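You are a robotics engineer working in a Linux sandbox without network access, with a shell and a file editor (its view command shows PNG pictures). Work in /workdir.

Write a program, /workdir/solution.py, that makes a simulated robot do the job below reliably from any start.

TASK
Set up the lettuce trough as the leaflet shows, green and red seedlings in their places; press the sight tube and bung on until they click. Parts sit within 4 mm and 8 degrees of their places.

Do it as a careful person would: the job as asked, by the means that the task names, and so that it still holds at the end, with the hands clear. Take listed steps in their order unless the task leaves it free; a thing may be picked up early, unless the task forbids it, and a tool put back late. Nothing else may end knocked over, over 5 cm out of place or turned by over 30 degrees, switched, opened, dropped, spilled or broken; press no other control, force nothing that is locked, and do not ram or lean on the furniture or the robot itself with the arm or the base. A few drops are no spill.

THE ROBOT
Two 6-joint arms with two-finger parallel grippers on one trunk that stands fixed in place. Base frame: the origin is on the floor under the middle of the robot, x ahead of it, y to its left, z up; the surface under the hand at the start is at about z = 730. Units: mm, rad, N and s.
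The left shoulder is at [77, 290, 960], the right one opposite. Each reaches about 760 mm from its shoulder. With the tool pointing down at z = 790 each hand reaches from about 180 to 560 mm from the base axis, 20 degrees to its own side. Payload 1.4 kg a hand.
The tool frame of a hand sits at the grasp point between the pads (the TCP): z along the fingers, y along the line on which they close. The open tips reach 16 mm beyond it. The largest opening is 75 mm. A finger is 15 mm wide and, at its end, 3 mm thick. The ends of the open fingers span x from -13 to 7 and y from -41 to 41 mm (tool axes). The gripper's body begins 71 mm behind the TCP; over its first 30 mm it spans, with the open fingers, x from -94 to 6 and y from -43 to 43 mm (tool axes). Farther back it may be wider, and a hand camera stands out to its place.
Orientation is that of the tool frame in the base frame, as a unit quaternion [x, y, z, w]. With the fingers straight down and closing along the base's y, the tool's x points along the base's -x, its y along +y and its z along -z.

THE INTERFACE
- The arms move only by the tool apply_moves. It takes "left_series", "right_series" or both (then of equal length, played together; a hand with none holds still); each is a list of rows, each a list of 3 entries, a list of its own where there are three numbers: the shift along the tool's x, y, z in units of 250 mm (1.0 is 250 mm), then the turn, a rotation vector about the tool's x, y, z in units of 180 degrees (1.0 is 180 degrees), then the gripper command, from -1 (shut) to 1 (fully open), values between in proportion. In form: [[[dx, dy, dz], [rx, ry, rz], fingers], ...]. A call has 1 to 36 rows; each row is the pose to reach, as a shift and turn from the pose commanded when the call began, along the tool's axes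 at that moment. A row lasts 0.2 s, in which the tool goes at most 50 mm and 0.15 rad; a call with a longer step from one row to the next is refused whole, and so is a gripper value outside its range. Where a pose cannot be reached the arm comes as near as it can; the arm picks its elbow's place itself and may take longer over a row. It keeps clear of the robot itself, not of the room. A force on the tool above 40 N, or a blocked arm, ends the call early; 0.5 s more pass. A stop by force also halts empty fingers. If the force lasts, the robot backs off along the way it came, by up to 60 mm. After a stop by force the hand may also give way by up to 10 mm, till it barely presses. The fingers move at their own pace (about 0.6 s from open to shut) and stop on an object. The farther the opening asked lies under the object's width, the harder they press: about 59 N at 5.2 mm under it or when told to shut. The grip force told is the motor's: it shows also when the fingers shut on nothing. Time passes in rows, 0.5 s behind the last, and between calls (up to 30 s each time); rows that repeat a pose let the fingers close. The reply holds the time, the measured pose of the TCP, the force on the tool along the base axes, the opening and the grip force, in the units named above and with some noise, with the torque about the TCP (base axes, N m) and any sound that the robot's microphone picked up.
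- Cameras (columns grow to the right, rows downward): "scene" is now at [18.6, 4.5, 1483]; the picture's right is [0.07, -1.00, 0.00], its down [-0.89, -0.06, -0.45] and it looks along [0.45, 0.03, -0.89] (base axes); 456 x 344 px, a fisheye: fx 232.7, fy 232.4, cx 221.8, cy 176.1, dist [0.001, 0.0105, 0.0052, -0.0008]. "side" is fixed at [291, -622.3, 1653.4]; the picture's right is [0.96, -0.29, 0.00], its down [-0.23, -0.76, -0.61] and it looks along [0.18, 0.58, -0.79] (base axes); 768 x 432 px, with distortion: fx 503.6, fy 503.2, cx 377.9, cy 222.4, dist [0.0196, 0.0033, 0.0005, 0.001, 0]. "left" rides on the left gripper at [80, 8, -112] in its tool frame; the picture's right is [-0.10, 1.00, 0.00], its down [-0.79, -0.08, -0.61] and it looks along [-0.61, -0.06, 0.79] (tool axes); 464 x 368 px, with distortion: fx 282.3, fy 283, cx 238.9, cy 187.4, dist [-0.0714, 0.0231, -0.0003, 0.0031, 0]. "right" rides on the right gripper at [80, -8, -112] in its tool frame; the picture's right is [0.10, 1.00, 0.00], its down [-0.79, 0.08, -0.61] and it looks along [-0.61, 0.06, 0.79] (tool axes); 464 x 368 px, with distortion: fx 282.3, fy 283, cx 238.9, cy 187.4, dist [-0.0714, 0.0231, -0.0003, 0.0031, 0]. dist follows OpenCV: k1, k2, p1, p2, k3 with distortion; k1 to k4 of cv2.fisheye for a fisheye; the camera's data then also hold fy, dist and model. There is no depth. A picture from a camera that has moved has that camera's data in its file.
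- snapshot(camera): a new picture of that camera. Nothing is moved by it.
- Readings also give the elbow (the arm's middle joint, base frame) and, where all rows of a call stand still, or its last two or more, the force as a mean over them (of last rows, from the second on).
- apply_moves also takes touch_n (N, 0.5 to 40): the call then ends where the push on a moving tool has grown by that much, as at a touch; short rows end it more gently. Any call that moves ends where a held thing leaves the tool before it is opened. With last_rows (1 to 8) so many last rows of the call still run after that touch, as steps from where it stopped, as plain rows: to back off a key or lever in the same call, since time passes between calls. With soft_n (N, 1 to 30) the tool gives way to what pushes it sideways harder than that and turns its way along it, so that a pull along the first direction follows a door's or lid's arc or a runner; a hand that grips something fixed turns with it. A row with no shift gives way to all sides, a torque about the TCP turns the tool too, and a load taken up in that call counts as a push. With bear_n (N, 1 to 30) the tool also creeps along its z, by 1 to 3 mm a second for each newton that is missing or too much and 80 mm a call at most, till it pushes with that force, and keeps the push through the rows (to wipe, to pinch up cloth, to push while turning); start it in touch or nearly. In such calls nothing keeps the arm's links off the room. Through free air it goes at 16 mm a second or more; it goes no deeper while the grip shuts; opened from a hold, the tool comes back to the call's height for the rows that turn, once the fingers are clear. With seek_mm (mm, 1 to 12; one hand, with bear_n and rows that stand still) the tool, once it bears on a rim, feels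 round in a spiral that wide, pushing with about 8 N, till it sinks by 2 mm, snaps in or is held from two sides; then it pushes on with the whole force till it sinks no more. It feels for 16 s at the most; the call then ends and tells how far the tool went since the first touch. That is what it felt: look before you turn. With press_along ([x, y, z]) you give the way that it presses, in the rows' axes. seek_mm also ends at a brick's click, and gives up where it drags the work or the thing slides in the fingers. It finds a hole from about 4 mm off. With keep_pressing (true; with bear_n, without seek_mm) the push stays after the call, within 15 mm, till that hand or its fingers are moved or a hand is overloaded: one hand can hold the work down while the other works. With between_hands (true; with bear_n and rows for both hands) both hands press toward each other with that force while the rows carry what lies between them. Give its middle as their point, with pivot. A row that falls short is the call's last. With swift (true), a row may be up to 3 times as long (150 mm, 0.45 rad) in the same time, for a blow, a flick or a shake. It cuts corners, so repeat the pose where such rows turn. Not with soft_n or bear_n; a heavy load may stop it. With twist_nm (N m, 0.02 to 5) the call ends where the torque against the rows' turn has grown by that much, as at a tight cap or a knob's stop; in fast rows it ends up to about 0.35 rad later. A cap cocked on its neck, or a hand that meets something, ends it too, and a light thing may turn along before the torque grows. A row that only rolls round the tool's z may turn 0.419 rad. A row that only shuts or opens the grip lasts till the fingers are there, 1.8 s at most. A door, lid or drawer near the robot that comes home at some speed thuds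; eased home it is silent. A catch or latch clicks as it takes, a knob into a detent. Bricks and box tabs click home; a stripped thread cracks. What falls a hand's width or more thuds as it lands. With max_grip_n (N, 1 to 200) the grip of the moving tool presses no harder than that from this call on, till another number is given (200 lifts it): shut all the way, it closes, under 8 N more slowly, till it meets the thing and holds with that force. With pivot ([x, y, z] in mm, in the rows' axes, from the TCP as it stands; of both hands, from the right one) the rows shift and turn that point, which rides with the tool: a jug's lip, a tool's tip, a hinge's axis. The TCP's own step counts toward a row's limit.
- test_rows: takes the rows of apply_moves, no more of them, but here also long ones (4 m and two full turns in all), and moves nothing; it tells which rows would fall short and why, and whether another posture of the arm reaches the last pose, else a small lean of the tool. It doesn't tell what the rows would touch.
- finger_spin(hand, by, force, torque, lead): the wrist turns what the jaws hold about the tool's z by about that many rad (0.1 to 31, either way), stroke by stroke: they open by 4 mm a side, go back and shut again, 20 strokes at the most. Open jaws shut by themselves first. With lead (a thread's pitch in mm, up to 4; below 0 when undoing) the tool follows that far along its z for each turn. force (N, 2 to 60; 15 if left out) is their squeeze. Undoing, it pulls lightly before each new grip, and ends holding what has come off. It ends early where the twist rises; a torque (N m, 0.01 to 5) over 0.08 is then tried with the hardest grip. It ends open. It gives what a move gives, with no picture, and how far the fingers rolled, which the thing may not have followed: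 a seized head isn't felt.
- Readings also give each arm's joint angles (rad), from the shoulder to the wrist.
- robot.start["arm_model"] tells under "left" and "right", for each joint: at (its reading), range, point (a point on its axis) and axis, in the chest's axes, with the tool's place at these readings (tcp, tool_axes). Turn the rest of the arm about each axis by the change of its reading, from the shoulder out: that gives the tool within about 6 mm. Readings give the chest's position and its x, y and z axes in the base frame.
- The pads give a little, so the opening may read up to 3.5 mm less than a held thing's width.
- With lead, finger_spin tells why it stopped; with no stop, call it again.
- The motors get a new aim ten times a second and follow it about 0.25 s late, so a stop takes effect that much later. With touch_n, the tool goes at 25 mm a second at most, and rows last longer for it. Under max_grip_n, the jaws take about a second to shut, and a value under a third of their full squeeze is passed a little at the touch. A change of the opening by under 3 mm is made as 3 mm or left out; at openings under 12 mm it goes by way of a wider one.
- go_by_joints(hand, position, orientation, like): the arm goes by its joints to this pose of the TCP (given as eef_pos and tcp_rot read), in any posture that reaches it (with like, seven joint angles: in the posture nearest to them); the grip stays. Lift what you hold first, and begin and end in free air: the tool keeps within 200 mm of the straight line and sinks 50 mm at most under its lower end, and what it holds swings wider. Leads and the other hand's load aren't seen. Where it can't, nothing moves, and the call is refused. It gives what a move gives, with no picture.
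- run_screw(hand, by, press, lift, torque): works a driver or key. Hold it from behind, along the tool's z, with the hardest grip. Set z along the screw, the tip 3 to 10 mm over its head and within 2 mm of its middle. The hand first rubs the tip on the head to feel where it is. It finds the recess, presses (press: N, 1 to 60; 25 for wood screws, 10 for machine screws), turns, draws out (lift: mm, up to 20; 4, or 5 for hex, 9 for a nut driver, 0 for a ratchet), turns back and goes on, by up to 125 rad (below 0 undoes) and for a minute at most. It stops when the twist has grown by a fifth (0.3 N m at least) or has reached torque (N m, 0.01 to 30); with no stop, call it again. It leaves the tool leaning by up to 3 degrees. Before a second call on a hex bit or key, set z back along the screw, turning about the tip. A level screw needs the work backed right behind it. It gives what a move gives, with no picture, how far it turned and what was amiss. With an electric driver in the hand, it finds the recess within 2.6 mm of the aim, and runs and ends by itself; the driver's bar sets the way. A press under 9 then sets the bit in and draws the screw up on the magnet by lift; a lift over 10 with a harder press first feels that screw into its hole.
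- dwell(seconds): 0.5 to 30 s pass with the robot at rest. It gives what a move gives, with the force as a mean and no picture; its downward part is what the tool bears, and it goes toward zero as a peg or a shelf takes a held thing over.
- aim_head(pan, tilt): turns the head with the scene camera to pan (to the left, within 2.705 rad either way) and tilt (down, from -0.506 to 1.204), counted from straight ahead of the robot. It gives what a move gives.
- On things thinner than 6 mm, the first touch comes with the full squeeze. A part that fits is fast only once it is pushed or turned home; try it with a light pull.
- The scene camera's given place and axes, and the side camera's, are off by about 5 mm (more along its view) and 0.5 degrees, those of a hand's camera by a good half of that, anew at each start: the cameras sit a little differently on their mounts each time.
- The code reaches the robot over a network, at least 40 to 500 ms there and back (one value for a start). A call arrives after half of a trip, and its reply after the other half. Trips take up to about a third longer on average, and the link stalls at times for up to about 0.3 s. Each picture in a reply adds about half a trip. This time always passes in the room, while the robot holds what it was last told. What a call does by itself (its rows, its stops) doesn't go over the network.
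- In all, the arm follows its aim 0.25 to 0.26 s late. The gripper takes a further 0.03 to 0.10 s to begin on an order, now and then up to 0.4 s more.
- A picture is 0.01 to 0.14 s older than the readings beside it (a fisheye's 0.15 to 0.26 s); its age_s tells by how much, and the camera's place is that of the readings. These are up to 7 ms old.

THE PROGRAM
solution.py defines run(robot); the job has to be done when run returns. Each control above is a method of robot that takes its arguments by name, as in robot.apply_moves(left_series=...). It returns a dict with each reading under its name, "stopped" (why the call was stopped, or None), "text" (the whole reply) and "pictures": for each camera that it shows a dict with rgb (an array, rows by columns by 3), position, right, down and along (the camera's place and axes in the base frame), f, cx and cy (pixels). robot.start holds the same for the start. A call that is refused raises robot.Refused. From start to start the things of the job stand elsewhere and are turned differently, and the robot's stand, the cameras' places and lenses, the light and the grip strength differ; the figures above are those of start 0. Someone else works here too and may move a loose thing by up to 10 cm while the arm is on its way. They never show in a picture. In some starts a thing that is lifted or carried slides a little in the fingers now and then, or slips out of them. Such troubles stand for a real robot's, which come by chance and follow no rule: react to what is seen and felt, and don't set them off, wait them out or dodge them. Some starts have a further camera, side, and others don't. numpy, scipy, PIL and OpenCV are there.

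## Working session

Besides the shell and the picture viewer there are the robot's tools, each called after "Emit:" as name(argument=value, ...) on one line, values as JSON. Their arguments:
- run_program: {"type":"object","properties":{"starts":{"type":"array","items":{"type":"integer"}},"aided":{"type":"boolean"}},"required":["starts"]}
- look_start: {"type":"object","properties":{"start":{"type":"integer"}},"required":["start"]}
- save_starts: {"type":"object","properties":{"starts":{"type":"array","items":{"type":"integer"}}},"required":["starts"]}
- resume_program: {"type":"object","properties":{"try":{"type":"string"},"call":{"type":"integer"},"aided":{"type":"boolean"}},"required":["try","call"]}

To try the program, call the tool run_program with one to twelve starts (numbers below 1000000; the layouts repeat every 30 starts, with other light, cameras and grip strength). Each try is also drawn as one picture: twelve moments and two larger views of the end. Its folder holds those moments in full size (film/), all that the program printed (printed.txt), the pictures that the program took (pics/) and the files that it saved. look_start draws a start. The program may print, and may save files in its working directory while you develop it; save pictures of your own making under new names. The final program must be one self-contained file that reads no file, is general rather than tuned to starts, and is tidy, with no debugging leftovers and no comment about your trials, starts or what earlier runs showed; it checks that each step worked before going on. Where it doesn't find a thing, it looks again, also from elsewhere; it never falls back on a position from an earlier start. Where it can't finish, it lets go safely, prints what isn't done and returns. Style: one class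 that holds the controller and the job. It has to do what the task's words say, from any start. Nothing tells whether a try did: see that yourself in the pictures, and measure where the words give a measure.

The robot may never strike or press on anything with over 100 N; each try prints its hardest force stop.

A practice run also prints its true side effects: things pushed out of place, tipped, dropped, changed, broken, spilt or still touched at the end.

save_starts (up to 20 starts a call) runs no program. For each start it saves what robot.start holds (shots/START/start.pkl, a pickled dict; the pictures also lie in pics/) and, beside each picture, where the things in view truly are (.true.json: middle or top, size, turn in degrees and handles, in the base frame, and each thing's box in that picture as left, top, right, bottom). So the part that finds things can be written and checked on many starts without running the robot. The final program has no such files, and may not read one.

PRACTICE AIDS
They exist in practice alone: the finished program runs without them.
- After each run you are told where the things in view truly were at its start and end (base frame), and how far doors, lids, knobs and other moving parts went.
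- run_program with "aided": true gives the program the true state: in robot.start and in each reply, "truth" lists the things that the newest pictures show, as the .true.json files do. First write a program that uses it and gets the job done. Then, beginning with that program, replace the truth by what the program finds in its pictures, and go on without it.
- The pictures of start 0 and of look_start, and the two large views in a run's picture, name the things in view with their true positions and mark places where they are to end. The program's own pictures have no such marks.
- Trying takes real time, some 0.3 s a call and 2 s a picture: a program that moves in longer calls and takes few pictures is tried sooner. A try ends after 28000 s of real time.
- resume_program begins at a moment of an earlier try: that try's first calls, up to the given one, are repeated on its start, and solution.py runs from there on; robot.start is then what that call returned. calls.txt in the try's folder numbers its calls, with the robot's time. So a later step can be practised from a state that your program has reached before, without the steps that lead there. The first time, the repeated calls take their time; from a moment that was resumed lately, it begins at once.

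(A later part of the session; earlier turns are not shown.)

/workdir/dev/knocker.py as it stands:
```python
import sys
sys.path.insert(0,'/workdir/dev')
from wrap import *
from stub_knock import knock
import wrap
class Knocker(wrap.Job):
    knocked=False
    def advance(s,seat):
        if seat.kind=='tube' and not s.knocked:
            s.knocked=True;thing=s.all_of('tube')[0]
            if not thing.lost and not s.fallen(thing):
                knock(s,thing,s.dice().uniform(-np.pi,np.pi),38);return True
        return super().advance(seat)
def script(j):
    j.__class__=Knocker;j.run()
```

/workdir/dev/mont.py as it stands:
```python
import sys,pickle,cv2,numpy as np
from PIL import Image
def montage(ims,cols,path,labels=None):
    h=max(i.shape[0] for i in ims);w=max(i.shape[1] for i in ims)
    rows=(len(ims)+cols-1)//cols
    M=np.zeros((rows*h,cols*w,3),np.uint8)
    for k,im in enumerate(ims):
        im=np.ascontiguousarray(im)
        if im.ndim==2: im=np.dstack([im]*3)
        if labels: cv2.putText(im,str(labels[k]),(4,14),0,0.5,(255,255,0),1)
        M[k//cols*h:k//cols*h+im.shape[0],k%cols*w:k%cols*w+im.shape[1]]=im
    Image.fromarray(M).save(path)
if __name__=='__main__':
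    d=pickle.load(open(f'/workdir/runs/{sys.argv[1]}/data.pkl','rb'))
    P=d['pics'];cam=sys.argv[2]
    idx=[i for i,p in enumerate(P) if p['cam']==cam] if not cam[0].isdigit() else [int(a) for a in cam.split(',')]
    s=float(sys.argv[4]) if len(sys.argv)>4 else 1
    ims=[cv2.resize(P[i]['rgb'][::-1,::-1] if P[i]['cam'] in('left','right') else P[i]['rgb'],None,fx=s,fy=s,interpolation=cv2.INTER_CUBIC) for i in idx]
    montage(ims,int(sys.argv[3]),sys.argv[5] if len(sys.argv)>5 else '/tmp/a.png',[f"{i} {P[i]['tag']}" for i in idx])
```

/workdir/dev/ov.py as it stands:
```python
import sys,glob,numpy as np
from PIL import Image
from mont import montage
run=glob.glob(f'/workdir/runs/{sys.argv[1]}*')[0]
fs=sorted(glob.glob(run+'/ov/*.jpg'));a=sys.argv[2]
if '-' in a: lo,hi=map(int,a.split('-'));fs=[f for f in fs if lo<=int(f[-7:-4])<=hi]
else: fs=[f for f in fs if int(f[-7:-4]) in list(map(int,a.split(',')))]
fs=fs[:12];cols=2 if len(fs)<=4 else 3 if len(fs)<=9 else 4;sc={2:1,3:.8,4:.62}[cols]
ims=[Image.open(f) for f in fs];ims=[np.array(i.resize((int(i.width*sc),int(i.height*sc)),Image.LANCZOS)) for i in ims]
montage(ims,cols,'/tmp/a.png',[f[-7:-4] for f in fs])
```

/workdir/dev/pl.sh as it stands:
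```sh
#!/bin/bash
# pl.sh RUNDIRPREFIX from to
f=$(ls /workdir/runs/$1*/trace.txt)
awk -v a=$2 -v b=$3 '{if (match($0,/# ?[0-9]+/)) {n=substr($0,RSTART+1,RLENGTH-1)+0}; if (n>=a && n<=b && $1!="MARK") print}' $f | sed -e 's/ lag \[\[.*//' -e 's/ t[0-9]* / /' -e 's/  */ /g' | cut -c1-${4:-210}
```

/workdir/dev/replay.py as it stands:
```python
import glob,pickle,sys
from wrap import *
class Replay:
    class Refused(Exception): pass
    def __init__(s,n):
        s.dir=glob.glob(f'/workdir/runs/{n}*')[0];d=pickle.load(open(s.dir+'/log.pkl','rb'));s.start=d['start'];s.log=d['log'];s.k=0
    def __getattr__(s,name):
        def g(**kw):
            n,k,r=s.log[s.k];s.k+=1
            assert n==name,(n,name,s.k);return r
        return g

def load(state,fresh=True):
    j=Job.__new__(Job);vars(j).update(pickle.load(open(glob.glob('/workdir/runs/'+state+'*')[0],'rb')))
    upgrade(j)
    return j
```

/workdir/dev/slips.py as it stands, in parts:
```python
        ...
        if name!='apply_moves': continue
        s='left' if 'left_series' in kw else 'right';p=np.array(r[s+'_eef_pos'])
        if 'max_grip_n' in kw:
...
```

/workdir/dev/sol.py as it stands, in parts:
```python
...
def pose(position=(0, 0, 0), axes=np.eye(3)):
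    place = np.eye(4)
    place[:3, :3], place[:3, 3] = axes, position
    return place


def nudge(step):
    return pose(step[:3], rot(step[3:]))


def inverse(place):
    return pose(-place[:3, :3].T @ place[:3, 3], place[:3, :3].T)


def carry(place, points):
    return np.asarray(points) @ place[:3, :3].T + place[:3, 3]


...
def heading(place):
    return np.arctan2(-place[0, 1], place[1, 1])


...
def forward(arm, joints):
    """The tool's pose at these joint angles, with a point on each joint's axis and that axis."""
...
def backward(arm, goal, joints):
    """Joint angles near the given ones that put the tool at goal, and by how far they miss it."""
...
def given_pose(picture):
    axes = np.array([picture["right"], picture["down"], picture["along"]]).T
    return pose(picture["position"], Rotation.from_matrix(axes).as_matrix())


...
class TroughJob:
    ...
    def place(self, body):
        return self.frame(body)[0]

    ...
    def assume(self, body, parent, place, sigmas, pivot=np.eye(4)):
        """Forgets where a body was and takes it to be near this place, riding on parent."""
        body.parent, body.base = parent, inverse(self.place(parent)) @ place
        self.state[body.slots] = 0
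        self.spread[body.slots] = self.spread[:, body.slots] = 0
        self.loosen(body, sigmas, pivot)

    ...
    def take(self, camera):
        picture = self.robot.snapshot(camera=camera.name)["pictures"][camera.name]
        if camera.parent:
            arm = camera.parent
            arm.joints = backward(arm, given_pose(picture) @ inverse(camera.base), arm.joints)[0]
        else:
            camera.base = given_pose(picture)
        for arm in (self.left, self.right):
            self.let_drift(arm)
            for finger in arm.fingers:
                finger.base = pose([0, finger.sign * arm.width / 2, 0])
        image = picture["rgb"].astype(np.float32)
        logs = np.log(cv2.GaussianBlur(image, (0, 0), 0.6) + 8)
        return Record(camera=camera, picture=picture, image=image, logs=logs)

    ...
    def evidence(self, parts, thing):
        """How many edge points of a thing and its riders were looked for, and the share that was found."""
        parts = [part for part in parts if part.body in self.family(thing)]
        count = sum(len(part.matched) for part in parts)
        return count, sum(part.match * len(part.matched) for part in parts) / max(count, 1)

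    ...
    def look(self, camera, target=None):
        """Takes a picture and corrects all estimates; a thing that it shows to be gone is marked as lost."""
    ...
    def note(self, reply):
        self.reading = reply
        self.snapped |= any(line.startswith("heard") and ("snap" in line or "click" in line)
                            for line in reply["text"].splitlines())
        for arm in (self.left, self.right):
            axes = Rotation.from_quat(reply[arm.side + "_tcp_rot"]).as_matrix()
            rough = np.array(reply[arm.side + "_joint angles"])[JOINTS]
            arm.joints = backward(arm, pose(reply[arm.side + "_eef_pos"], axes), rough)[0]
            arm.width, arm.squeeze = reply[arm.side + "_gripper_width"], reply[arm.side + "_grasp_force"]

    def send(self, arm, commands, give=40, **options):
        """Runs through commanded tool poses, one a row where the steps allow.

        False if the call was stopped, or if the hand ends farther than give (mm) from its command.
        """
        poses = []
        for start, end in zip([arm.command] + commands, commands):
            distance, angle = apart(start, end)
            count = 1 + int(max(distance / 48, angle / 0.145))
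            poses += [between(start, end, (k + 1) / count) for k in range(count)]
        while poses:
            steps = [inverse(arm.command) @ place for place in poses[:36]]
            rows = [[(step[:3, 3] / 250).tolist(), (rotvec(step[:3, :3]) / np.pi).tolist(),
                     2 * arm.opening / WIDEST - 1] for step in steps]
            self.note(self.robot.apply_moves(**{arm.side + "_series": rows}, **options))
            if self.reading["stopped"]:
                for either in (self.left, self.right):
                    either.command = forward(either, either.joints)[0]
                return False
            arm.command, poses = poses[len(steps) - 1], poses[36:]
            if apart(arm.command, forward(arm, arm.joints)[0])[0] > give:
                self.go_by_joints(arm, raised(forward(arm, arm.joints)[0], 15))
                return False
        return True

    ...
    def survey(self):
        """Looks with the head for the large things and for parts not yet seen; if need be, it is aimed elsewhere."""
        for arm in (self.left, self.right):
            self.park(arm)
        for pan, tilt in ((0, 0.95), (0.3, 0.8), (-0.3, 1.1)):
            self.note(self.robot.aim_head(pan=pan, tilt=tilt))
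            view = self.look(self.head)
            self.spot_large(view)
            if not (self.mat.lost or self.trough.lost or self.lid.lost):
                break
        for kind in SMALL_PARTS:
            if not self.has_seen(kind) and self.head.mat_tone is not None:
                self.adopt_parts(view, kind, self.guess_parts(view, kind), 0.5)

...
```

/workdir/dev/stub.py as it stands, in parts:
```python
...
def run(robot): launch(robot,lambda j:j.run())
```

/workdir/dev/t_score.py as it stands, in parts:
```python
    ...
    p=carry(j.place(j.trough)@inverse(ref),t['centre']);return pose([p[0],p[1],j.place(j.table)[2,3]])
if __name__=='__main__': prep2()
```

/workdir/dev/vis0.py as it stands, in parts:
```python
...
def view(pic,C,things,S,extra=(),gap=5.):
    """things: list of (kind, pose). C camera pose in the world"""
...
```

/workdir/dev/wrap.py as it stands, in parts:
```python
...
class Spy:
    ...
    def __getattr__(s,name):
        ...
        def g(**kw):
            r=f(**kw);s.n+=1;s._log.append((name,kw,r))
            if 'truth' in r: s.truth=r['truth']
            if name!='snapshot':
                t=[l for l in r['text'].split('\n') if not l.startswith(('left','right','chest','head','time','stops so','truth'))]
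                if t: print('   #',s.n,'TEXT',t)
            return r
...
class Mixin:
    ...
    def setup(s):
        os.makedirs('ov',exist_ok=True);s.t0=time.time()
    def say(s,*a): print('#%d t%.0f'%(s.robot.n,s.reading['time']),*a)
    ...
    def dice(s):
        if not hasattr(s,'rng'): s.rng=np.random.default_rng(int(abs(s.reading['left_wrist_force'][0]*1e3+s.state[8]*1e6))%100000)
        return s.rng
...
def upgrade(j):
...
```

Emit:
run_program(starts=[2021,2030,2017], aided=true)

```text
start 2021: the program ran to its end; ended at 687 s after 294 calls; force stops 0; side effects: none; picture: runs/068_start2021/film.png
truly, at the start (base frame, mm): lettuce trough middle [476.0, 36.0, 773.0], turned -92.0 degrees; level float middle [627.0, -204.0, 783.0], turned -92.0 degrees; trough lid middle [650.0, 31.0, 755.0], turned -92.0 degrees; net cup middle [460.0, 271.0, 761.0], turned -92.0 degrees; green lettuce seedling middle [445.0, -274.0, 777.0], turned -92.0 degrees; net cup middle [462.0, 346.0, 761.0], turned -92.0 degrees; red lettuce seedling middle [447.0, -199.0, 777.0], turned -42.0 degrees; net cup middle [464.0, 421.0, 761.0], turned -92.0 degrees; green lettuce seedling middle [525.0, -276.0, 777.0], turned 8.0 degrees; net cup middle [540.0, 269.0, 761.0], turned -92.0 degrees; red lettuce seedling middle [443.0, -349.0, 777.0], turned 58.0 degrees; net cup middle [542.0, 344.0, 761.0], turned -92.0 degrees; green lettuce seedling middle [523.0, -351.0, 777.0], turned 108.0 degrees; net cup middle [544.0, 419.0, 761.0], turned -92.0 degrees; red lettuce seedling middle [527.0, -201.0, 777.0], turned 158.0 degrees; sight tube middle [625.0, -279.0, 762.0], turned -92.0 degrees
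truly, at the end (base frame, mm): lettuce trough middle [472.0, 36.0, 773.0], turned -91.0 degrees; level float middle [500.0, -83.0, 787.0], turned -76.0 degrees; trough lid middle [472.0, 37.0, 816.0], turned -91.0 degrees; net cup middle [515.0, -11.0, 798.0], turned -144.0 degrees; green lettuce seedling middle [517.0, 66.0, 818.0], turned -58.0 degrees; net cup middle [517.0, 66.0, 798.0], turned -149.0 degrees; red lettuce seedling middle [519.0, 144.0, 818.0], turned -12.0 degrees; net cup middle [426.0, -8.0, 798.0], turned -145.0 degrees; green lettuce seedling middle [431.0, 147.0, 818.0], turned 55.0 degrees; net cup middle [518.0, 146.0, 798.0], turned -142.0 degrees; red lettuce seedling middle [516.0, -10.0, 818.0], turned 96.0 degrees; net cup middle [429.0, 69.0, 798.0], turned -165.0 degrees; green lettuce seedling middle [427.0, -9.0, 818.0], turned 152.0 degrees; net cup middle [430.0, 147.0, 798.0], turned -128.0 degrees; red lettuce seedling middle [429.0, 70.0, 818.0], turned -169.0 degrees; sight tube middle [499.0, -81.0, 834.0], turned -68.0 degrees
SUM lid 1.0/0 float1 1.5/0 cup6 2.5/0 red3 2.3/0 green3 1.7/0 tube1 1.1/0
 real 629 sim 686 calls 294

start 2030: the program ran to its end; ended at 685 s after 336 calls; force stops 0; side effects: none; picture: runs/068_start2030/film.png
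truly, at the start (base frame, mm): lettuce trough middle [488.0, 30.0, 773.0], turned -90.0 degrees; level float middle [645.0, -205.0, 783.0], turned -90.0 degrees; trough lid middle [662.0, 30.0, 755.0], turned -90.0 degrees; net cup middle [465.0, 265.0, 761.0], turned -90.0 degrees; green lettuce seedling middle [465.0, -280.0, 777.0], turned -90.0 degrees; net cup middle [465.0, 340.0, 761.0], turned -90.0 degrees; red lettuce seedling middle [465.0, -205.0, 777.0], turned -40.0 degrees; net cup middle [465.0, 415.0, 761.0], turned -90.0 degrees; green lettuce seedling middle [545.0, -280.0, 777.0], turned 10.0 degrees; net cup middle [545.0, 265.0, 761.0], turned -90.0 degrees; red lettuce seedling middle [465.0, -355.0, 777.0], turned 60.0 degrees; net cup middle [545.0, 340.0, 761.0], turned -90.0 degrees; green lettuce seedling middle [545.0, -355.0, 777.0], turned 110.0 degrees; net cup middle [545.0, 415.0, 761.0], turned -90.0 degrees; red lettuce seedling middle [545.0, -205.0, 777.0], turned 160.0 degrees; sight tube middle [645.0, -280.0, 762.0], turned -90.0 degrees
truly, at the end (base frame, mm): lettuce trough middle [487.0, 30.0, 773.0], turned -90.0 degrees; level float middle [517.0, -88.0, 787.0], turned -75.0 degrees; trough lid middle [487.0, 31.0, 816.0], turned -89.0 degrees; net cup middle [531.0, -17.0, 798.0], turned -135.0 degrees; green lettuce seedling middle [530.0, 61.0, 818.0], turned -61.0 degrees; net cup middle [530.0, 62.0, 798.0], turned -134.0 degrees; red lettuce seedling middle [529.0, 139.0, 818.0], turned -11.0 degrees; net cup middle [444.0, -17.0, 798.0], turned -146.0 degrees; green lettuce seedling middle [443.0, 139.0, 818.0], turned 55.0 degrees; net cup middle [529.0, 139.0, 798.0], turned -137.0 degrees; red lettuce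 seedling middle [532.0, -16.0, 818.0], turned 101.0 degrees; net cup middle [443.0, 61.0, 798.0], turned -138.0 degrees; green lettuce seedling middle [443.0, -17.0, 818.0], turned 151.0 degrees; net cup middle [441.0, 139.0, 798.0], turned -126.0 degrees; red lettuce seedling middle [442.0, 63.0, 818.0], turned -169.0 degrees; sight tube middle [518.0, -87.0, 834.0], turned -68.0 degrees
SUM lid 1.0/0 float1 1.6/0 cup6 1.1/0 red3 2.5/0 green3 1.0/0 tube1 0.3/0
 real 658 sim 684 calls 336

start 2017: the program ran to its end; ended at 668 s after 311 calls; force stops 0; side effects: none; picture: runs/068_start2017/film.png
truly, at the start (base frame, mm): lettuce trough middle [488.0, 30.0, 773.0], turned -90.0 degrees; level float middle [645.0, -205.0, 783.0], turned -90.0 degrees; trough lid middle [662.0, 30.0, 755.0], turned -90.0 degrees; net cup middle [465.0, 265.0, 761.0], turned -90.0 degrees; green lettuce seedling middle [465.0, -280.0, 777.0], turned -90.0 degrees; net cup middle [465.0, 340.0, 761.0], turned -90.0 degrees; red lettuce seedling middle [465.0, -205.0, 777.0], turned -40.0 degrees; net cup middle [465.0, 415.0, 761.0], turned -90.0 degrees; green lettuce seedling middle [545.0, -280.0, 777.0], turned 10.0 degrees; net cup middle [545.0, 265.0, 761.0], turned -90.0 degrees; red lettuce seedling middle [465.0, -355.0, 777.0], turned 60.0 degrees; net cup middle [545.0, 340.0, 761.0], turned -90.0 degrees; green lettuce seedling middle [545.0, -355.0, 777.0], turned 110.0 degrees; net cup middle [545.0, 415.0, 761.0], turned -90.0 degrees; red lettuce seedling middle [545.0, -205.0, 777.0], turned 160.0 degrees; sight tube middle [645.0, -280.0, 762.0], turned -90.0 degrees
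truly, at the end (base frame, mm): lettuce trough middle [483.0, 30.0, 773.0], turned -89.0 degrees; level float middle [514.0, -88.0, 787.0], turned -75.0 degrees; trough lid middle [482.0, 31.0, 816.0], turned -89.0 degrees; net cup middle [526.0, -15.0, 798.0], turned -142.0 degrees; green lettuce seedling middle [526.0, 60.0, 818.0], turned -58.0 degrees; net cup middle [525.0, 61.0, 798.0], turned -164.0 degrees; red lettuce seedling middle [523.0, 140.0, 818.0], turned -6.0 degrees; net cup middle [439.0, -16.0, 798.0], turned -147.0 degrees; green lettuce seedling middle [437.0, 139.0, 818.0], turned 55.0 degrees; net cup middle [525.0, 140.0, 798.0], turned -117.0 degrees; red lettuce seedling middle [438.0, 61.0, 818.0], turned 109.0 degrees; net cup middle [437.0, 60.0, 798.0], turned -139.0 degrees; green lettuce seedling middle [439.0, -17.0, 818.0], turned 152.0 degrees; net cup middle [436.0, 138.0, 798.0], turned -127.0 degrees; red lettuce seedling middle [526.0, -16.0, 818.0], turned 179.0 degrees; sight tube middle [513.0, -86.0, 834.0], turned -68.0 degrees
SUM lid 1.4/0 float1 1.5/0 cup6 1.8/0 red3 1.1/0 green3 1.8/0 tube1 1.2/0
 real 676 sim 668 calls 311
```

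```bash
cd /workdir/dev; cat > blind.py <<'E'
"""replays an unaided try from its pictures: python3 blind.py RUN STARTLOG [last call]"""
import glob,json,sys
from replay import *
class Fake:
    class Refused(Exception): pass
    def __init__(s,run,donor):
        s.dir=glob.glob(f'/workdir/runs/{run}*')[0];s.start=dict(Replay(donor).start);s.start.pop('truth',None)
        s.calls=[l.split() for l in open(s.dir+'/calls.txt') if l.split()[0].isdigit()];s.k=0
        fs=[f for f in sorted(glob.glob(s.dir+'/pics/*.png')) if not f.split('/')[-1].startswith('000')]
        s.pics=dict(zip([i for i,c in enumerate(s.calls) if c[3]=='snapshot'],fs));s.width=dict(left=75,right=75);s.force=dict(left=0,right=0)
        s.last=99999
    def pic(s,i):
        f=s.pics[i];p=json.load(open(f[:-3]+'json'));p['rgb']=np.array(Image.open(f).convert('RGB'));return f.split('_')[-1][:-4],p
    def step(s,name):
        if s.k>=s.last: raise SystemExit
        c=s.calls[s.k];s.k+=1;assert c[3]==name,('DIVERGED',c,name);return float(c[1])
    def snapshot(s,camera):
        s.step('snapshot');n,p=s.pic(s.k-1);assert n==camera,('DIVERGED',s.k,n,camera);return dict(pictures={n:p})
    def reply(s,t,side=None,guess=None):
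        j=s.job;r=dict(time=t,text='',stopped=None)
        for arm in (j.left,j.right):
            tool=forward(arm,arm.joints)[0] if arm.side!=side else guess
            i=s.k
            while i in s.pics:
                n,p=s.pic(i);i+=1
                if n==arm.side: tool=given_pose(p)@inverse(arm.camera.base);break
            q=backward(arm,tool,MID_POSTURE+[arm.sign*-.3,0,0,0,0,0] if side==arm.side else arm.joints)[0]
            a=arm.side;r.update({a+'_eef_pos':tool[:3,3],a+'_tcp_rot':Rotation.from_matrix(tool[:3,:3]).as_quat(),a+'_joint angles':np.insert(q,2,0),a+'_gripper_width':s.width[a],a+'_grasp_force':s.force[a],a+'_wrist_force':[0,0,0]})
        if getattr(s,'pressing',0): r['text']='heard click'
        return r
    def aim_head(s,**k): return s.reply(s.step('aim_head'))
    def go_by_joints(s,hand,position,orientation,like): return s.reply(s.step('go_by_joints'),hand,pose(position,Rotation.from_quat(orientation).as_matrix()))
    def apply_moves(s,**k):
        side='left' if 'left_series' in k else 'right';arm=getattr(s.job,side);p,w,g=k[side+'_series'][-1]
        o=(g+1)/2*75
        s.width[side],s.force[side]=(o,0) if o>arm.span-0.5 else (arm.span-0.7,30)
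        if o>74: s.width[side],s.force[side]=75,0
        return s.reply(s.step('apply_moves'),side,arm.command@nudge(np.r_[np.array(p)*250,np.array(w)*np.pi]))
def play(run,donor,last=99999,cls=Job):
    f=Fake(run,donor);f.last=last;d='/workdir/runs/b'+run;os.makedirs(d,exist_ok=True);os.chdir(d)
    j=f.job=cls(Spy(f,[]));j.setup()
    real=sys.stdout;sys.stdout=open('trace.txt','w',buffering=1)
    try: j.run()
    except SystemExit: pass
    except AssertionError as e: print('ASSERT',e)
    sys.stdout=real
    return j
if __name__=='__main__': play(sys.argv[1],sys.argv[2],*map(int,sys.argv[3:]))
E
python3 blind.py 067_start2021 068_start2021 80; ./pl.sh b067_start2021 0 100 200
```

```text
 # 1 TEXT ['']
#2 look left jump [ 1.1 2.9 -0.3] 0.2 fing68:0.99 fing64:0.91 
 # 3 TEXT ['']
#4 look right jump [-3.6 2.7 3. ] 0.2 fing63:0.75 fing65:1.00 
 # 5 TEXT ['']
#6 look scene jump [ 28.9 0.1 1493.6] 155.0 
#6 adopt mat [567.9 35.8 736.1] lean 0 head -1 True ev 208 0.81 votes 0.00 0.00 
#6 adopt trough [481.6 39.3 735.9] lean 0 head -1 True ev 115 0.93 votes 0.00 0.00 
#6 adopt lid [658.2 35.3 736. ] lean 0 head -1 True ev 105 1.00 votes 0.00 0.00 
#6 adopt seedling [ 453.1 -348.2 735.9] lean 0 head -0 True ev 10 1.00 votes 0.63 0.00 
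#6 adopt seedling [ 456.6 -197.1 735.9] lean 0 head -0 True ev 10 1.00 votes 0.88 0.00 
#6 adopt seedling [ 454. -272.2 735.9] lean 0 head -0 True ev 10 1.00 votes 0.00 0.67 
#6 adopt seedling [ 533.3 -349.7 735.9] lean 0 head -0 True ev 10 1.00 votes 0.00 0.61 
#6 adopt seedling [ 534.4 -274.2 735.9] lean 0 head -0 True ev 10 1.00 votes 0.00 0.54 
#6 adopt seedling [ 535.6 -198.6 735.9] lean 0 head -0 True ev 10 1.00 votes 0.85 0.00 
#6 adopt cup [470.4 425.7 735.7] lean 0 head -0 True ev 15 1.00 votes 0.00 0.00 
#6 adopt cup [469.4 351. 735.5] lean 0 head -0 True ev 17 1.00 votes 0.00 0.00 
#6 adopt cup [551.3 425.3 735.5] lean 0 head -0 True ev 16 1.00 votes 0.00 0.00 
#6 adopt cup [467.8 277. 735.3] lean 0 head -0 True ev 19 1.00 votes 0.00 0.00 
#6 adopt cup [549.1 275.4 735.3] lean 0 head -0 True ev 18 1.00 votes 0.00 0.00 
#6 adopt cup [550.3 350.8 735.2] lean 0 head -0 True ev 16 1.00 votes 0.00 0.00 
#6 adopt bung [649.3 307.5 735.2] lean 0 head -0 True ev 9 1.00 votes 0.00 0.00 
#6 adopt float [ 637.7 -198.2 735.1] lean 0 head -0 True ev 16 1.00 votes 0.00 0.00 
#6 adopt tube [ 633. -274. 735.1] lean 0 head -0 False
 # 7 TEXT ['']
#7 travel left [467.1 231.6 916.3] off [-1.7 -0.8 -0.5] w 75
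#8 look left jump [ 9.4 6.9 -6. ] 0.8 mat21:0.67 fing58:0.91 fing64:0.88 
 # 9 TEXT ['']
#9 travel left [512.2 223. 903.1] off [ 1.5 -1.2 -0.4] w 75
#10 look left jump [-0.7 -1.4 -0.8] 0.3 fing68:0.93 fing64:1.00 
 # 11 TEXT ['']
#11 travel left [260. 450. 974.1] off [ 0.3 -0.3 -0. ] w 75
 # 12 TEXT ['']
#12 travel right [ 459. -154.6 916. ] off [-1.5 0.1 -0.4] w 75
#13 look right jump [ 7.4 12.1 -5.4] 4.5 fing62:0.95 fing65:0.98 
 # 14 TEXT ['']
#14 travel right [ 502.9 -152.3 904.7] off [ 1.4 -0.5 1.3] w 75
#15 look right jump [-1.3 0.3 -0.1] 0.3 fing63:1.00 fing65:0.97 
 # 16 TEXT ['']
#16 travel right [ 528.4 -236. 888.6] off [-1.5 0.7 -4.4] w 75
#17 look right jump [-0.9 -1.1 -0.3] 0.1 fing63:1.00 fing65:1.00 
#17 sweep tube 97 0.5s 0.90(633,-273 h0 p0) 0.21(583,-425 h0 p0) 0.17(577,-419 h0 p0) 0.15(521,-379 h0 p0) 0.15(551,-463 h0 p0)
#17 sweep tube 1 0.0s 0.80(633,-274 h0 p0)
 # 18 TEXT ['']
#18 travel right [ 567.8 -300.4 888.2] off [ 0.1 -0.2 1.3] w 75
#19 look right jump [-1.1 0.2 -0.7] 0.2 fing63:0.97 fing65:1.00 
#19 sweep tube 1 0.0s 0.76(634,-274 h0 p0)
#19 adopt tube [ 634.5 -273.6 735.2] lean 0 head -0 True ev 32 0.94 votes 0.00 0.00 
#19 ==== STEP 0 float None [ 30. -118. 4.]
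#19 PLAN float [ 636.2 -198.4 735.2] yaw 10 tilt 35 room 67 real 15
 # 20 TEXT ['']
#20 travel right [ 632.6 -199.1 857.9] off [-1.1 -0. -1.8] w 30.0
#21 look right jump [0.8 1. 0.3] 0.3 
 # 22 TEXT ['']
#22 settle right off [-0.8 1.1 -0.4] ang 0.3
#23 look right jump [ 0.4 0.3 -0. ] 0.1 
 # 24 TEXT ['']
#24 fingers (0, 40) w 5.3 f 30
 # 25 TEXT ['']
#25 slide right off [-1.9 0.7 -5.8] F [0, 0, 0] w 5.3
#26 look right jump [-0.5 -0.1 -0.4] 0.2 floa55:0.94 
 # 27 TEXT ['']
#27 travel right [508.7 -80. 845.3] off [-2.1 0.1 -2.9] w 5.3
#28 look right jump [ 0.5 -0.8 -0.4] 0.3 floa48:0.97 seed10:0.60 
#28 misfit float [-1.3 -1.5 26.5] lean 0.0 
 # 29 TEXT ['']
#29 settle right off [ -1.9 -0.1 -16.6] ang 0.2
#30 look right jump [0.3 0.1 0.3] 0.1 floa29:0.93 
#30 misfit float [-1.3 -0.9 0.8] lean 0.1 
 # 31 TEXT ['']
#31 fingers (19, 40) w 19.0 f 0
 # 32 TEXT ['']
#32 slide right off [ -3.3 -0.1 -19.6] F [0, 0, 0] w 19.0
#33 look right jump [-0.1 -0.1 -0.1] 0.1 
#33 misfit float [0.1 0.1 0. ] lean 0.1 
#33 ==== END 0 OK
#33 ==== STEP 1 lid None [ 0. 0. 61.5]
#33 PLAN lid [658.6 36.3 736.8] yaw -1 tilt 44 room 15 real 17
 # 34 TEXT ['']
#34 travel right [ 414.6 -133.3 904.8] off [ 1.1 -0.4 2.8] w 75
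 # 35 TEXT ['']
#35 travel left [652.5 36.4 828.7] off [-0.3 1.2 -1.8] w 75
#36 look right jump [-0.8 0.3 0.9] 0.1 trou113:0.74 cup4:0.25 fing54:0.93 fing65:0.97 
#37 look left jump [0.7 0.1 1.1] 0.4 fing68:1.00 fing64:0.97 
 # 38 TEXT ['']
#38 slide left off [-0.6 1.1 0. ] F [0, 0, 0] w 75
#39 look right jump [-0.1 0. 0.1] 0.0 trou111:0.74 cup4:0.50 fing54:0.89 fing65:0.97 
#40 look left jump [0. 0. 0.] 0.0 
 # 41 TEXT ['']
#41 fingers (0, 200) w 69.3 f 30
 # 42 TEXT ['']
#42 slide left off [ 4.6 -1.6 5.3] F [0, 0, 0] w 69.3
#43 look right jump [ 0.2 0. -0.2] 0.0 trou109:0.71 lid54:0.97 cup4:0.75 cup4:0.50 fing54:0.91 fing65:1.00 
#44 look left jump [-0. 0.1 -0. ] 0.0 lid92:0.95 
 # 45 TEXT ['']
#45 travel left [478.3 40.3 867.1] off [1.9 1.1 0.2] w 69.3
#46 look right jump [ 0.1 -0.3 0.4] 0.0 trou86:0.65 lid163:0.99 fing36:0.89 fing65:1.00 
#47 look left jump [0.3 0.1 0.1] 0.1 lid178:0.95 
#47 misfit lid [ 0.7 5. 36.7] lean 0.2 yaw -0.0
 # 48 TEXT ['']
#48 settle left off [1.3 0.3 1.2] ang 0.4
#49 look right jump [ 0.1 -0. 0.1] 0.0 trou85:0.62 lid163:0.99 fing36:0.86 fing65:1.00 
#50 look left jump [0.2 0. 0.1] 0.0 lid179:0.98 
#50 misfit lid [ 1.9 0.3 35.5] lean 0.4 yaw -0.2
 # 51 TEXT ['']
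#51 slide left off [ 4.3 -0.5 6. ] F [0, 0, 0] w 69.3
#52 look right jump [0. 0. 0.4] 0.0 lid191:0.95 fing35:0.74 fing65:1.00 trou74:0.73 floa5:0.00 
#53 look left jump [0. 0. 0.] 0.0 floa7:0.00 lid173:0.99 
#53 misfit lid [11.8 -0.6 6.3] lean 1.2 yaw 0.3
 # 54 TEXT ['']
#54 rubbed
#55 look right jump [ 0. -0. 0.1] 0.0 trou73:0.77 floa5:0.00 lid195:0.96 fing34:0.71 fing65:1.00 
#56 look left jump [-0.5 -0.3 -0.2] 0.1 lid170:1.00 
#56 misfit lid [4.8 0.1 0.3] lean 0.5 yaw -0.0
ASSERT ('DIVERGED', ['57', '142.0', 's', 'apply_moves'], 'snapshot')
```

```bash
cd /workdir/dev; sed -i "s/if not l.startswith(('left'/if l and not l.startswith(('left'/" wrap.py; cat > b21.py <<'E'
from blind import *
class J(Job):
    def misfit(s,t,seat):
        r=super().misfit(t,seat)
        return (r[0]+.4,*r[1:]) if s.robot.n==56 else r
    def compare(s,v):
        if s.trough.lost: return ''
        T=inverse(s.place(s.mat))@s.place(s.trough);return 'TR %s %.1f'%(T[:3,3],np.degrees(heading(T)))+(' LID %s'%(inverse(s.place(s.mat))@s.place(s.lid))[:3,3])
    def refit(s,view,thing,needed):
        e=s.evidence(view.parts,thing);r=super().refit(view,thing,needed);s.say('refit',thing.kind,'%d %.2f'%e,r,'%d %.2f'%s.evidence(view.parts,thing));return r
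play('067_start2021','068_start2021',84,J)
E
python3 b21.py;  ./pl.sh b067_start2021 33 100 200; python3 ov.py b067_start2021 49,52,55,67,70,75
```

```text
#33 look right jump [-0.1 -0.1 -0.1] 0.1 TR [-86.1 0.7 0. ] 0.1 LID [88.8 0.8 0. ]
#33 misfit float [0.1 0.1 0. ] lean 0.1 
#33 ==== END 0 OK
#33 ==== STEP 1 lid None [ 0. 0. 61.5]
#33 PLAN lid [658.6 36.3 736.8] yaw -1 tilt 44 room 15 real 16
#34 travel right [ 414.6 -133.3 904.8] off [ 1.1 -0.4 2.8] w 75
#35 travel left [652.5 36.4 828.7] off [-0.3 1.2 -1.8] w 75
#36 look right jump [-0.8 0.3 0.9] 0.1 trou113:0.74 cup4:0.25 fing54:0.93 fing65:0.97 TR [-85.9 0.8 0. ] 0.0 LID [88.9 0.9 0. ]
#37 look left jump [0.7 0.1 1.1] 0.4 fing68:1.00 fing64:0.97 TR [-85.9 0.8 0. ] 0.0 LID [88.9 0.9 0. ]
#38 slide left off [-0.6 1.1 0. ] F [0, 0, 0] w 75
#39 look right jump [-0.1 0. 0.1] 0.0 trou111:0.74 cup4:0.50 fing54:0.89 fing65:0.97 TR [-85.8 0.8 0. ] 0.0 LID [89. 0.9 0. ]
#40 look left jump [0. 0. 0.] 0.0 TR [-85.8 0.8 0. ] 0.0 LID [89. 0.9 0. ]
#41 fingers (0, 200) w 69.3 f 30
#42 slide left off [ 4.6 -1.6 5.3] F [0, 0, 0] w 69.3
#43 look right jump [ 0.2 0. -0.2] 0.0 trou109:0.71 lid54:0.97 cup4:0.75 cup4:0.50 fing54:0.91 fing65:1.00 TR [-85.7 0.8 0. ] 0.0 LID [93.6 -0.7 34.8]
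#44 look left jump [-0. 0.1 -0. ] 0.0 lid92:0.95 TR [-85.7 0.8 0. ] 0.0 LID [93.4 -0.7 34.4]
#45 travel left [478.3 40.3 867.1] off [1.9 1.1 0.2] w 69.3
#46 look right jump [ 0.1 -0.3 0.4] 0.0 trou86:0.65 lid163:0.99 fing36:0.89 fing65:1.00 TR [-85.6 0.8 0. ] 0.0 LID [-85.1 5.7 98.2]
#47 look left jump [0.3 0.1 0.1] 0.1 lid178:0.95 TR [-85.6 0.8 0. ] 0.0 LID [-84.9 5.9 98.2]
#47 misfit lid [ 0.7 5. 36.7] lean 0.2 yaw -0.0
#48 settle left off [1.3 0.3 1.2] ang 0.4
#49 look right jump [ 0.1 -0. 0.1] 0.0 trou85:0.62 lid163:0.99 fing36:0.86 fing65:1.00 TR [-85.5 0.9 0. ] 0.0 LID [-83.8 1. 96.9]
#50 look left jump [0.2 0. 0.1] 0.0 lid179:0.98 TR [-85.5 0.9 0. ] 0.0 LID [-83.6 1.1 97. ]
#50 misfit lid [ 1.9 0.3 35.5] lean 0.4 yaw -0.2
#51 slide left off [ 4.3 -0.5 6. ] F [0, 0, 0] w 69.3
#52 refit trough 76 0.53 True 79 0.68
#52 look right jump [0. 0. 0.4] 0.0 lid191:0.95 fing35:0.74 fing65:1.00 trou74:0.73 floa5:0.00 TR [-91.9 0.8 0. ] -0.1 LID [-80.1 0.2 67.8]
#53 look left jump [0. 0. 0.] 0.0 floa7:0.00 lid173:0.99 TR [-91.9 0.8 0. ] -0.1 LID [-80.1 0.2 67.8]
#53 misfit lid [11.8 -0.6 6.3] lean 1.2 yaw 0.3
#54 rubbed
#55 look right jump [ 0. -0. 0.1] 0.0 trou73:0.77 floa5:0.00 lid195:0.96 fing34:0.71 fing65:1.00 TR [-91.9 1. 0. ] -0.1 LID [-86.2 1.9 62.1]
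#56 look left jump [-0.5 -0.3 -0.2] 0.1 lid170:1.00 TR [-91.6 1.3 0. ] -0.0 LID [-86.8 1.4 61.8]
#56 misfit lid [4.8 0.1 0.3] lean 0.5 yaw -0.0
#57 settle left off [ 1.8 -0.5 1.5] ang 0.4
#58 refit trough 97 0.54 True 101 0.69
#58 look right jump [ 0.2 -0.1 0. ] 0.0 lid170:0.95 fing35:0.91 fing65:1.00 trou86:0.65 TR [-88.5 0.2 0. ] 1.3 LID [-89.3 1.4 97.3]
#59 look left jump [0. 0. 0.] 0.0 lid179:0.96 TR [-88.5 0.2 0. ] 1.3 LID [-89.3 1.4 97.3]
#59 misfit lid [-0.8 1.2 35.8] lean 0.3 yaw -1.5
#60 slide left off [-0.7 0.8 35.5] F [0, 0, 0] w 69.3
#61 look right jump [ 0.2 0.1 -0.1] 0.0 trou85:0.64 lid173:0.97 fing35:0.89 fing65:1.00 TR [-88.4 0.2 0. ] 1.3 LID [-89.2 0.4 96.7]
#62 look left jump [-0.2 -0.2 0.2] 0.1 lid179:0.96 TR [-88.4 0.3 0. ] 1.3 LID [-89.4 0.1 96.8]
#62 misfit lid [-1.1 -0.2 35.3] lean 0.5 yaw -1.4
#63 settle left off [-3. -0.3 0.7] ang 1.6
#64 look right jump [-0.1 -0.1 -0.1] 0.0 trou85:0.66 lid174:0.96 fing35:0.89 fing65:1.00 TR [-88.2 0.4 0. ] 1.3 LID [-91. 0.3 96.2]
#65 look left jump [ 0. -0. 0.] 0.0 lid179:0.98 TR [-88.2 0.4 0. ] 1.3 LID [-91. 0.3 96.2]
#65 misfit lid [-2.8 -0. 34.7] lean 0.3 yaw -1.6
ASSERT ('DIVERGED', ['67', '155.4', 's', 'snapshot'], 'go_by_joints')
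```

View /tmp/a.png

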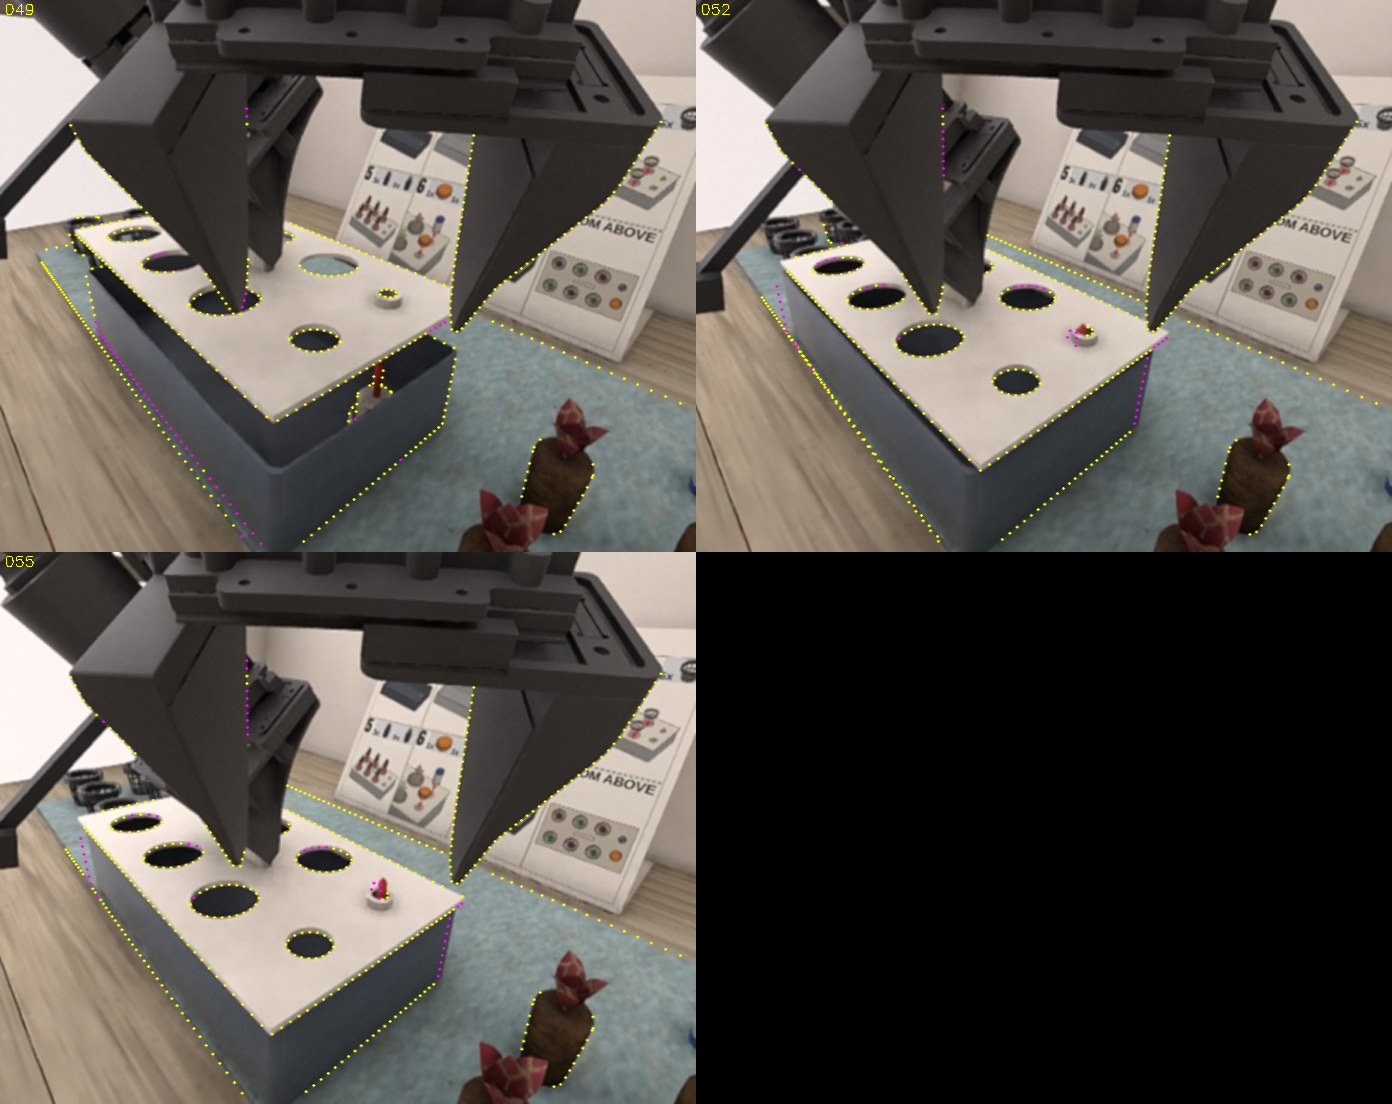

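```bash
cd /workdir/dev; grep -n "def refine" -A48 src/30_vision*.py; nproc; cat > t_lid.py <<'E'
"""drives the filter through logged lid steps; prints lid-vs-trough error when the lid is low"""
import glob,sys,io,contextlib
from replay import *
import knocker,sol
from multiprocessing import Pool
cv2.setNumThreads(1)
class B(TroughJob):
    def refit(s,view,thing,needed):
        e=s.evidence(view.parts,thing);p=s.place(thing);r=super().refit(view,thing,needed)
        if thing is s.trough: s.ev.append('R%.2f%s'%(e[1],'>%.2f(%+.1f)'%(s.evidence(view.parts,thing)[1],(s.place(thing)-p)[0,3]) if r else 'x'))
        return r
    def head_shows(s,t): s.ev.append('HEAD');return True
class One:
    def snapshot(s,camera): return s.r
def one(d):
    try:
        j=B.__new__(B);vars(j).update(pickle.load(open(sorted(glob.glob(d+'/s01_*'))[0],'rb')));upgrade(j)
        L=pickle.load(open(d+'/log.pkl','rb'))['log']
    except Exception as e: return None
    j.robot=One();j.ev=[];arm=j.left;errs=[];ms=[]
    for n,kw,r in L[j.calls:]:
        if n=='apply_moves':
            q=[a.joints for a in (j.left,j.right)];j.note(r)
            for a,p in zip((j.left,j.right),q): a.way=np.where(abs(a.joints-p)>.004,np.sign(a.joints-p),a.way)
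            if not arm.held and arm.squeeze>20 and 66<arm.width<73:
                hand,place=j.place(arm),j.place(j.lid);j.assume(j.lid,arm,place,[1.2,2,1.2,.012,.03,.012],inverse(place)@hand);arm.held=j.lid
            elif arm.held and not 66<arm.width<73: break
        elif n=='snapshot' and kw['camera']!='scene':
            j.robot.r=r;v=j.look(getattr(j,kw['camera']).camera)
            T={t['name']:t for t in r.get('truth',[])}
            if j.trough.lost or j.lid.lost: j.ev.append('LOST');break
            if arm.held and 'trough lid' in T and 'lettuce trough' in T:
                a,b=T['trough lid'],T['lettuce trough'];true=rot([0,0,-np.radians(b['yaw']+90)])@(np.array(a['centre'])-b['centre'])
                est=carry(inverse(j.place(j.trough))@j.place(j.lid),[0,0,16])-[0,0,34]
                if kw['camera']=='right' and true[2]<90: ms.append(j.evidence(v.parts,j.trough)[1])
                if true[2]<55 and kw['camera']=='left': errs.append(est-true)
    return d[14:],np.array(errs),ms,j.ev
if __name__=='__main__':
    ds=[d for d in sorted(glob.glob('/workdir/runs/0[4-7]*_start*')) if glob.glob(d+'/s00_*') and glob.glob(d+'/s01_*')]
    with Pool(6) as p: R=[r for r in p.map(one,ds) if r and len(r[1])]
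    for n,e,ms,ev in R:
        if '-q' not in sys.argv or abs(e[:,:2]).max()>2.5: print(n,' '.join('%.1f,%.1f'%tuple(x[:2]) for x in e),'| m',' '.join('%.2f'%m for m in ms),'|',*ev)
    E=np.vstack([r[1] for r in R]);M=np.concatenate([r[2] for r in R])
    print('runs',len(R),'rms',np.sqrt((E**2).mean(0)).round(2).tolist(),'mean',E.mean(0).round(2).tolist(),'max',abs(E).max(0),'>2.5:',sum(abs(r[1][:,:2]).max()>2.5 for r in R),'match pct',np.percentile(M,[0,5,25,50]).round(2).tolist(),'refits',sum(len(r[3]) for r in R))
E
time OMP_NUM_THREADS=1 python3 t_lid.py
```

```text
127:    def refine(self, view, bodies, prior):
128-        """Iterated Kalman update from the present state; gives the new spread and each body's part in it."""
129-        spread, parts = self.spread, []
130-        for number, limit in enumerate((7, 5, 3, 2, 2)):
131-            if number in (0, 2):
132-                found = self.visible_edges(view, bodies)
133-            parts = self.linearise(view, found)
134-            if not parts:
135-                break
136-            motions = np.vstack([part.motions for part in parts])
137-            reach_out = self.spread @ motions.T
138-            doubt = motions @ reach_out
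139-            moved = (motions @ (self.state - prior)).reshape(-1, 6)
140-            for k, part in enumerate(parts):
141-                part.rows = np.einsum("ni,nij->nj", part.normals, part.slopes)
142-                sigma = np.sqrt(abs(((part.rows @ doubt[6 * k:6 * k + 6, 6 * k:6 * k + 6]) * part.rows).sum(1)))
143-                part.reach = np.clip(1.5 + 3 * sigma, 2, limit)
144-                part.misses, strength = find_edges(view, part.pixels, part.normals, part.edges.cues, part.reach)
145-                part.trust = np.clip(strength / 0.1, 0, 1) * (strength > 0.03)
146-                part.wanted = part.misses + part.rows @ moved[k]
147-            for sharpness in (1.0, 0.5, 0.35, 0.3):
148-                knowledge, pull = np.zeros_like(doubt), np.zeros(len(doubt))
149-                for k, part in enumerate(parts):
150-                    weights = part.trust * part.edges.weights / (1 + (part.misses / part.reach / sharpness) ** 2) ** 2
151-                    weights = weights / (0.25 * part.reach) ** 2
152-                    # The true outline may be shifted a little, and blur makes it look wider or narrower.
153-                    rows = np.c_[part.rows, np.ones(len(weights))]
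154-                    square, slack = rows.T @ (rows * weights[:, None]), part.body.form.slack
155-                    easing = np.linalg.inv(np.eye(7) + square * np.square([slack] * 3 + [0.002] * 3 + [0.3]))
156-                    knowledge[6 * k:6 * k + 6, 6 * k:6 * k + 6] = (easing @ square)[:6, :6]
157-                    pull[6 * k:6 * k + 6] = (easing @ rows.T @ (weights * part.wanted))[:6]
158-                gain = reach_out @ np.linalg.inv(np.eye(len(doubt)) + knowledge @ doubt)
159-                self.state = prior + gain @ pull
160-                for part in parts:
161-                    part.misses = part.wanted - part.rows @ (part.motions @ (self.state - prior))
162-            spread = self.spread - gain @ knowledge @ reach_out.T
163-        for part in parts:
164-            part.matched = (part.trust > 0) & (abs(part.misses) < 1.3)
165-            # A hole counts as much as a long side, which would also fit if the thing were shifted along it.
166-            sizes = np.bincount(part.edges.pieces)[part.edges.pieces]
167-            part.match = np.average(part.matched, weights=part.edges.weights / np.maximum(sizes, 15))
168-        return (spread + spread.T) / 2, parts
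169-
170-    def align(self, view, bodies):
171-        """Corrects the filter by the outlines of these bodies, and gives each one's part in that."""
172-        found, prior, best = self.visible_edges(view, bodies), self.state.copy(), None
173-        if not found:
174-            return []
175-        for guess in self.rough_guesses(view, found):
2multiprocessing.pool.RemoteTraceback: 
"""
Traceback (most recent call last):
  File "/workdir/dev/t_lid.py", line 29, in one
    j.robot.r=r;v=j.look(getattr(j,kw['camera']).camera)
                  ~~~~~~^^^^^^^^^^^^^^^^^^^^^^^^^^^^^^^^
  File "/workdir/dev/sol.py", line 816, in look
    if arm and not arm.sighted and not arm.held:
                   ^^^^^^^^^^^
AttributeError: 'types.SimpleNamespace' object has no attribute 'sighted'
"""

The above exception was the direct cause of the following exception:

Traceback (most recent call last):
  File "/workdir/dev/t_lid.py", line 40, in <module>
    with Pool(6) as p: R=[r for r in p.map(one,ds) if r and len(r[1])]
                                     ~~~~~^^^^^^^^
AttributeError: 'types.SimpleNamespace' object has no attribute 'sighted'

real	6m5.663s
user	10m30.135s
sys	0m23.207s
```

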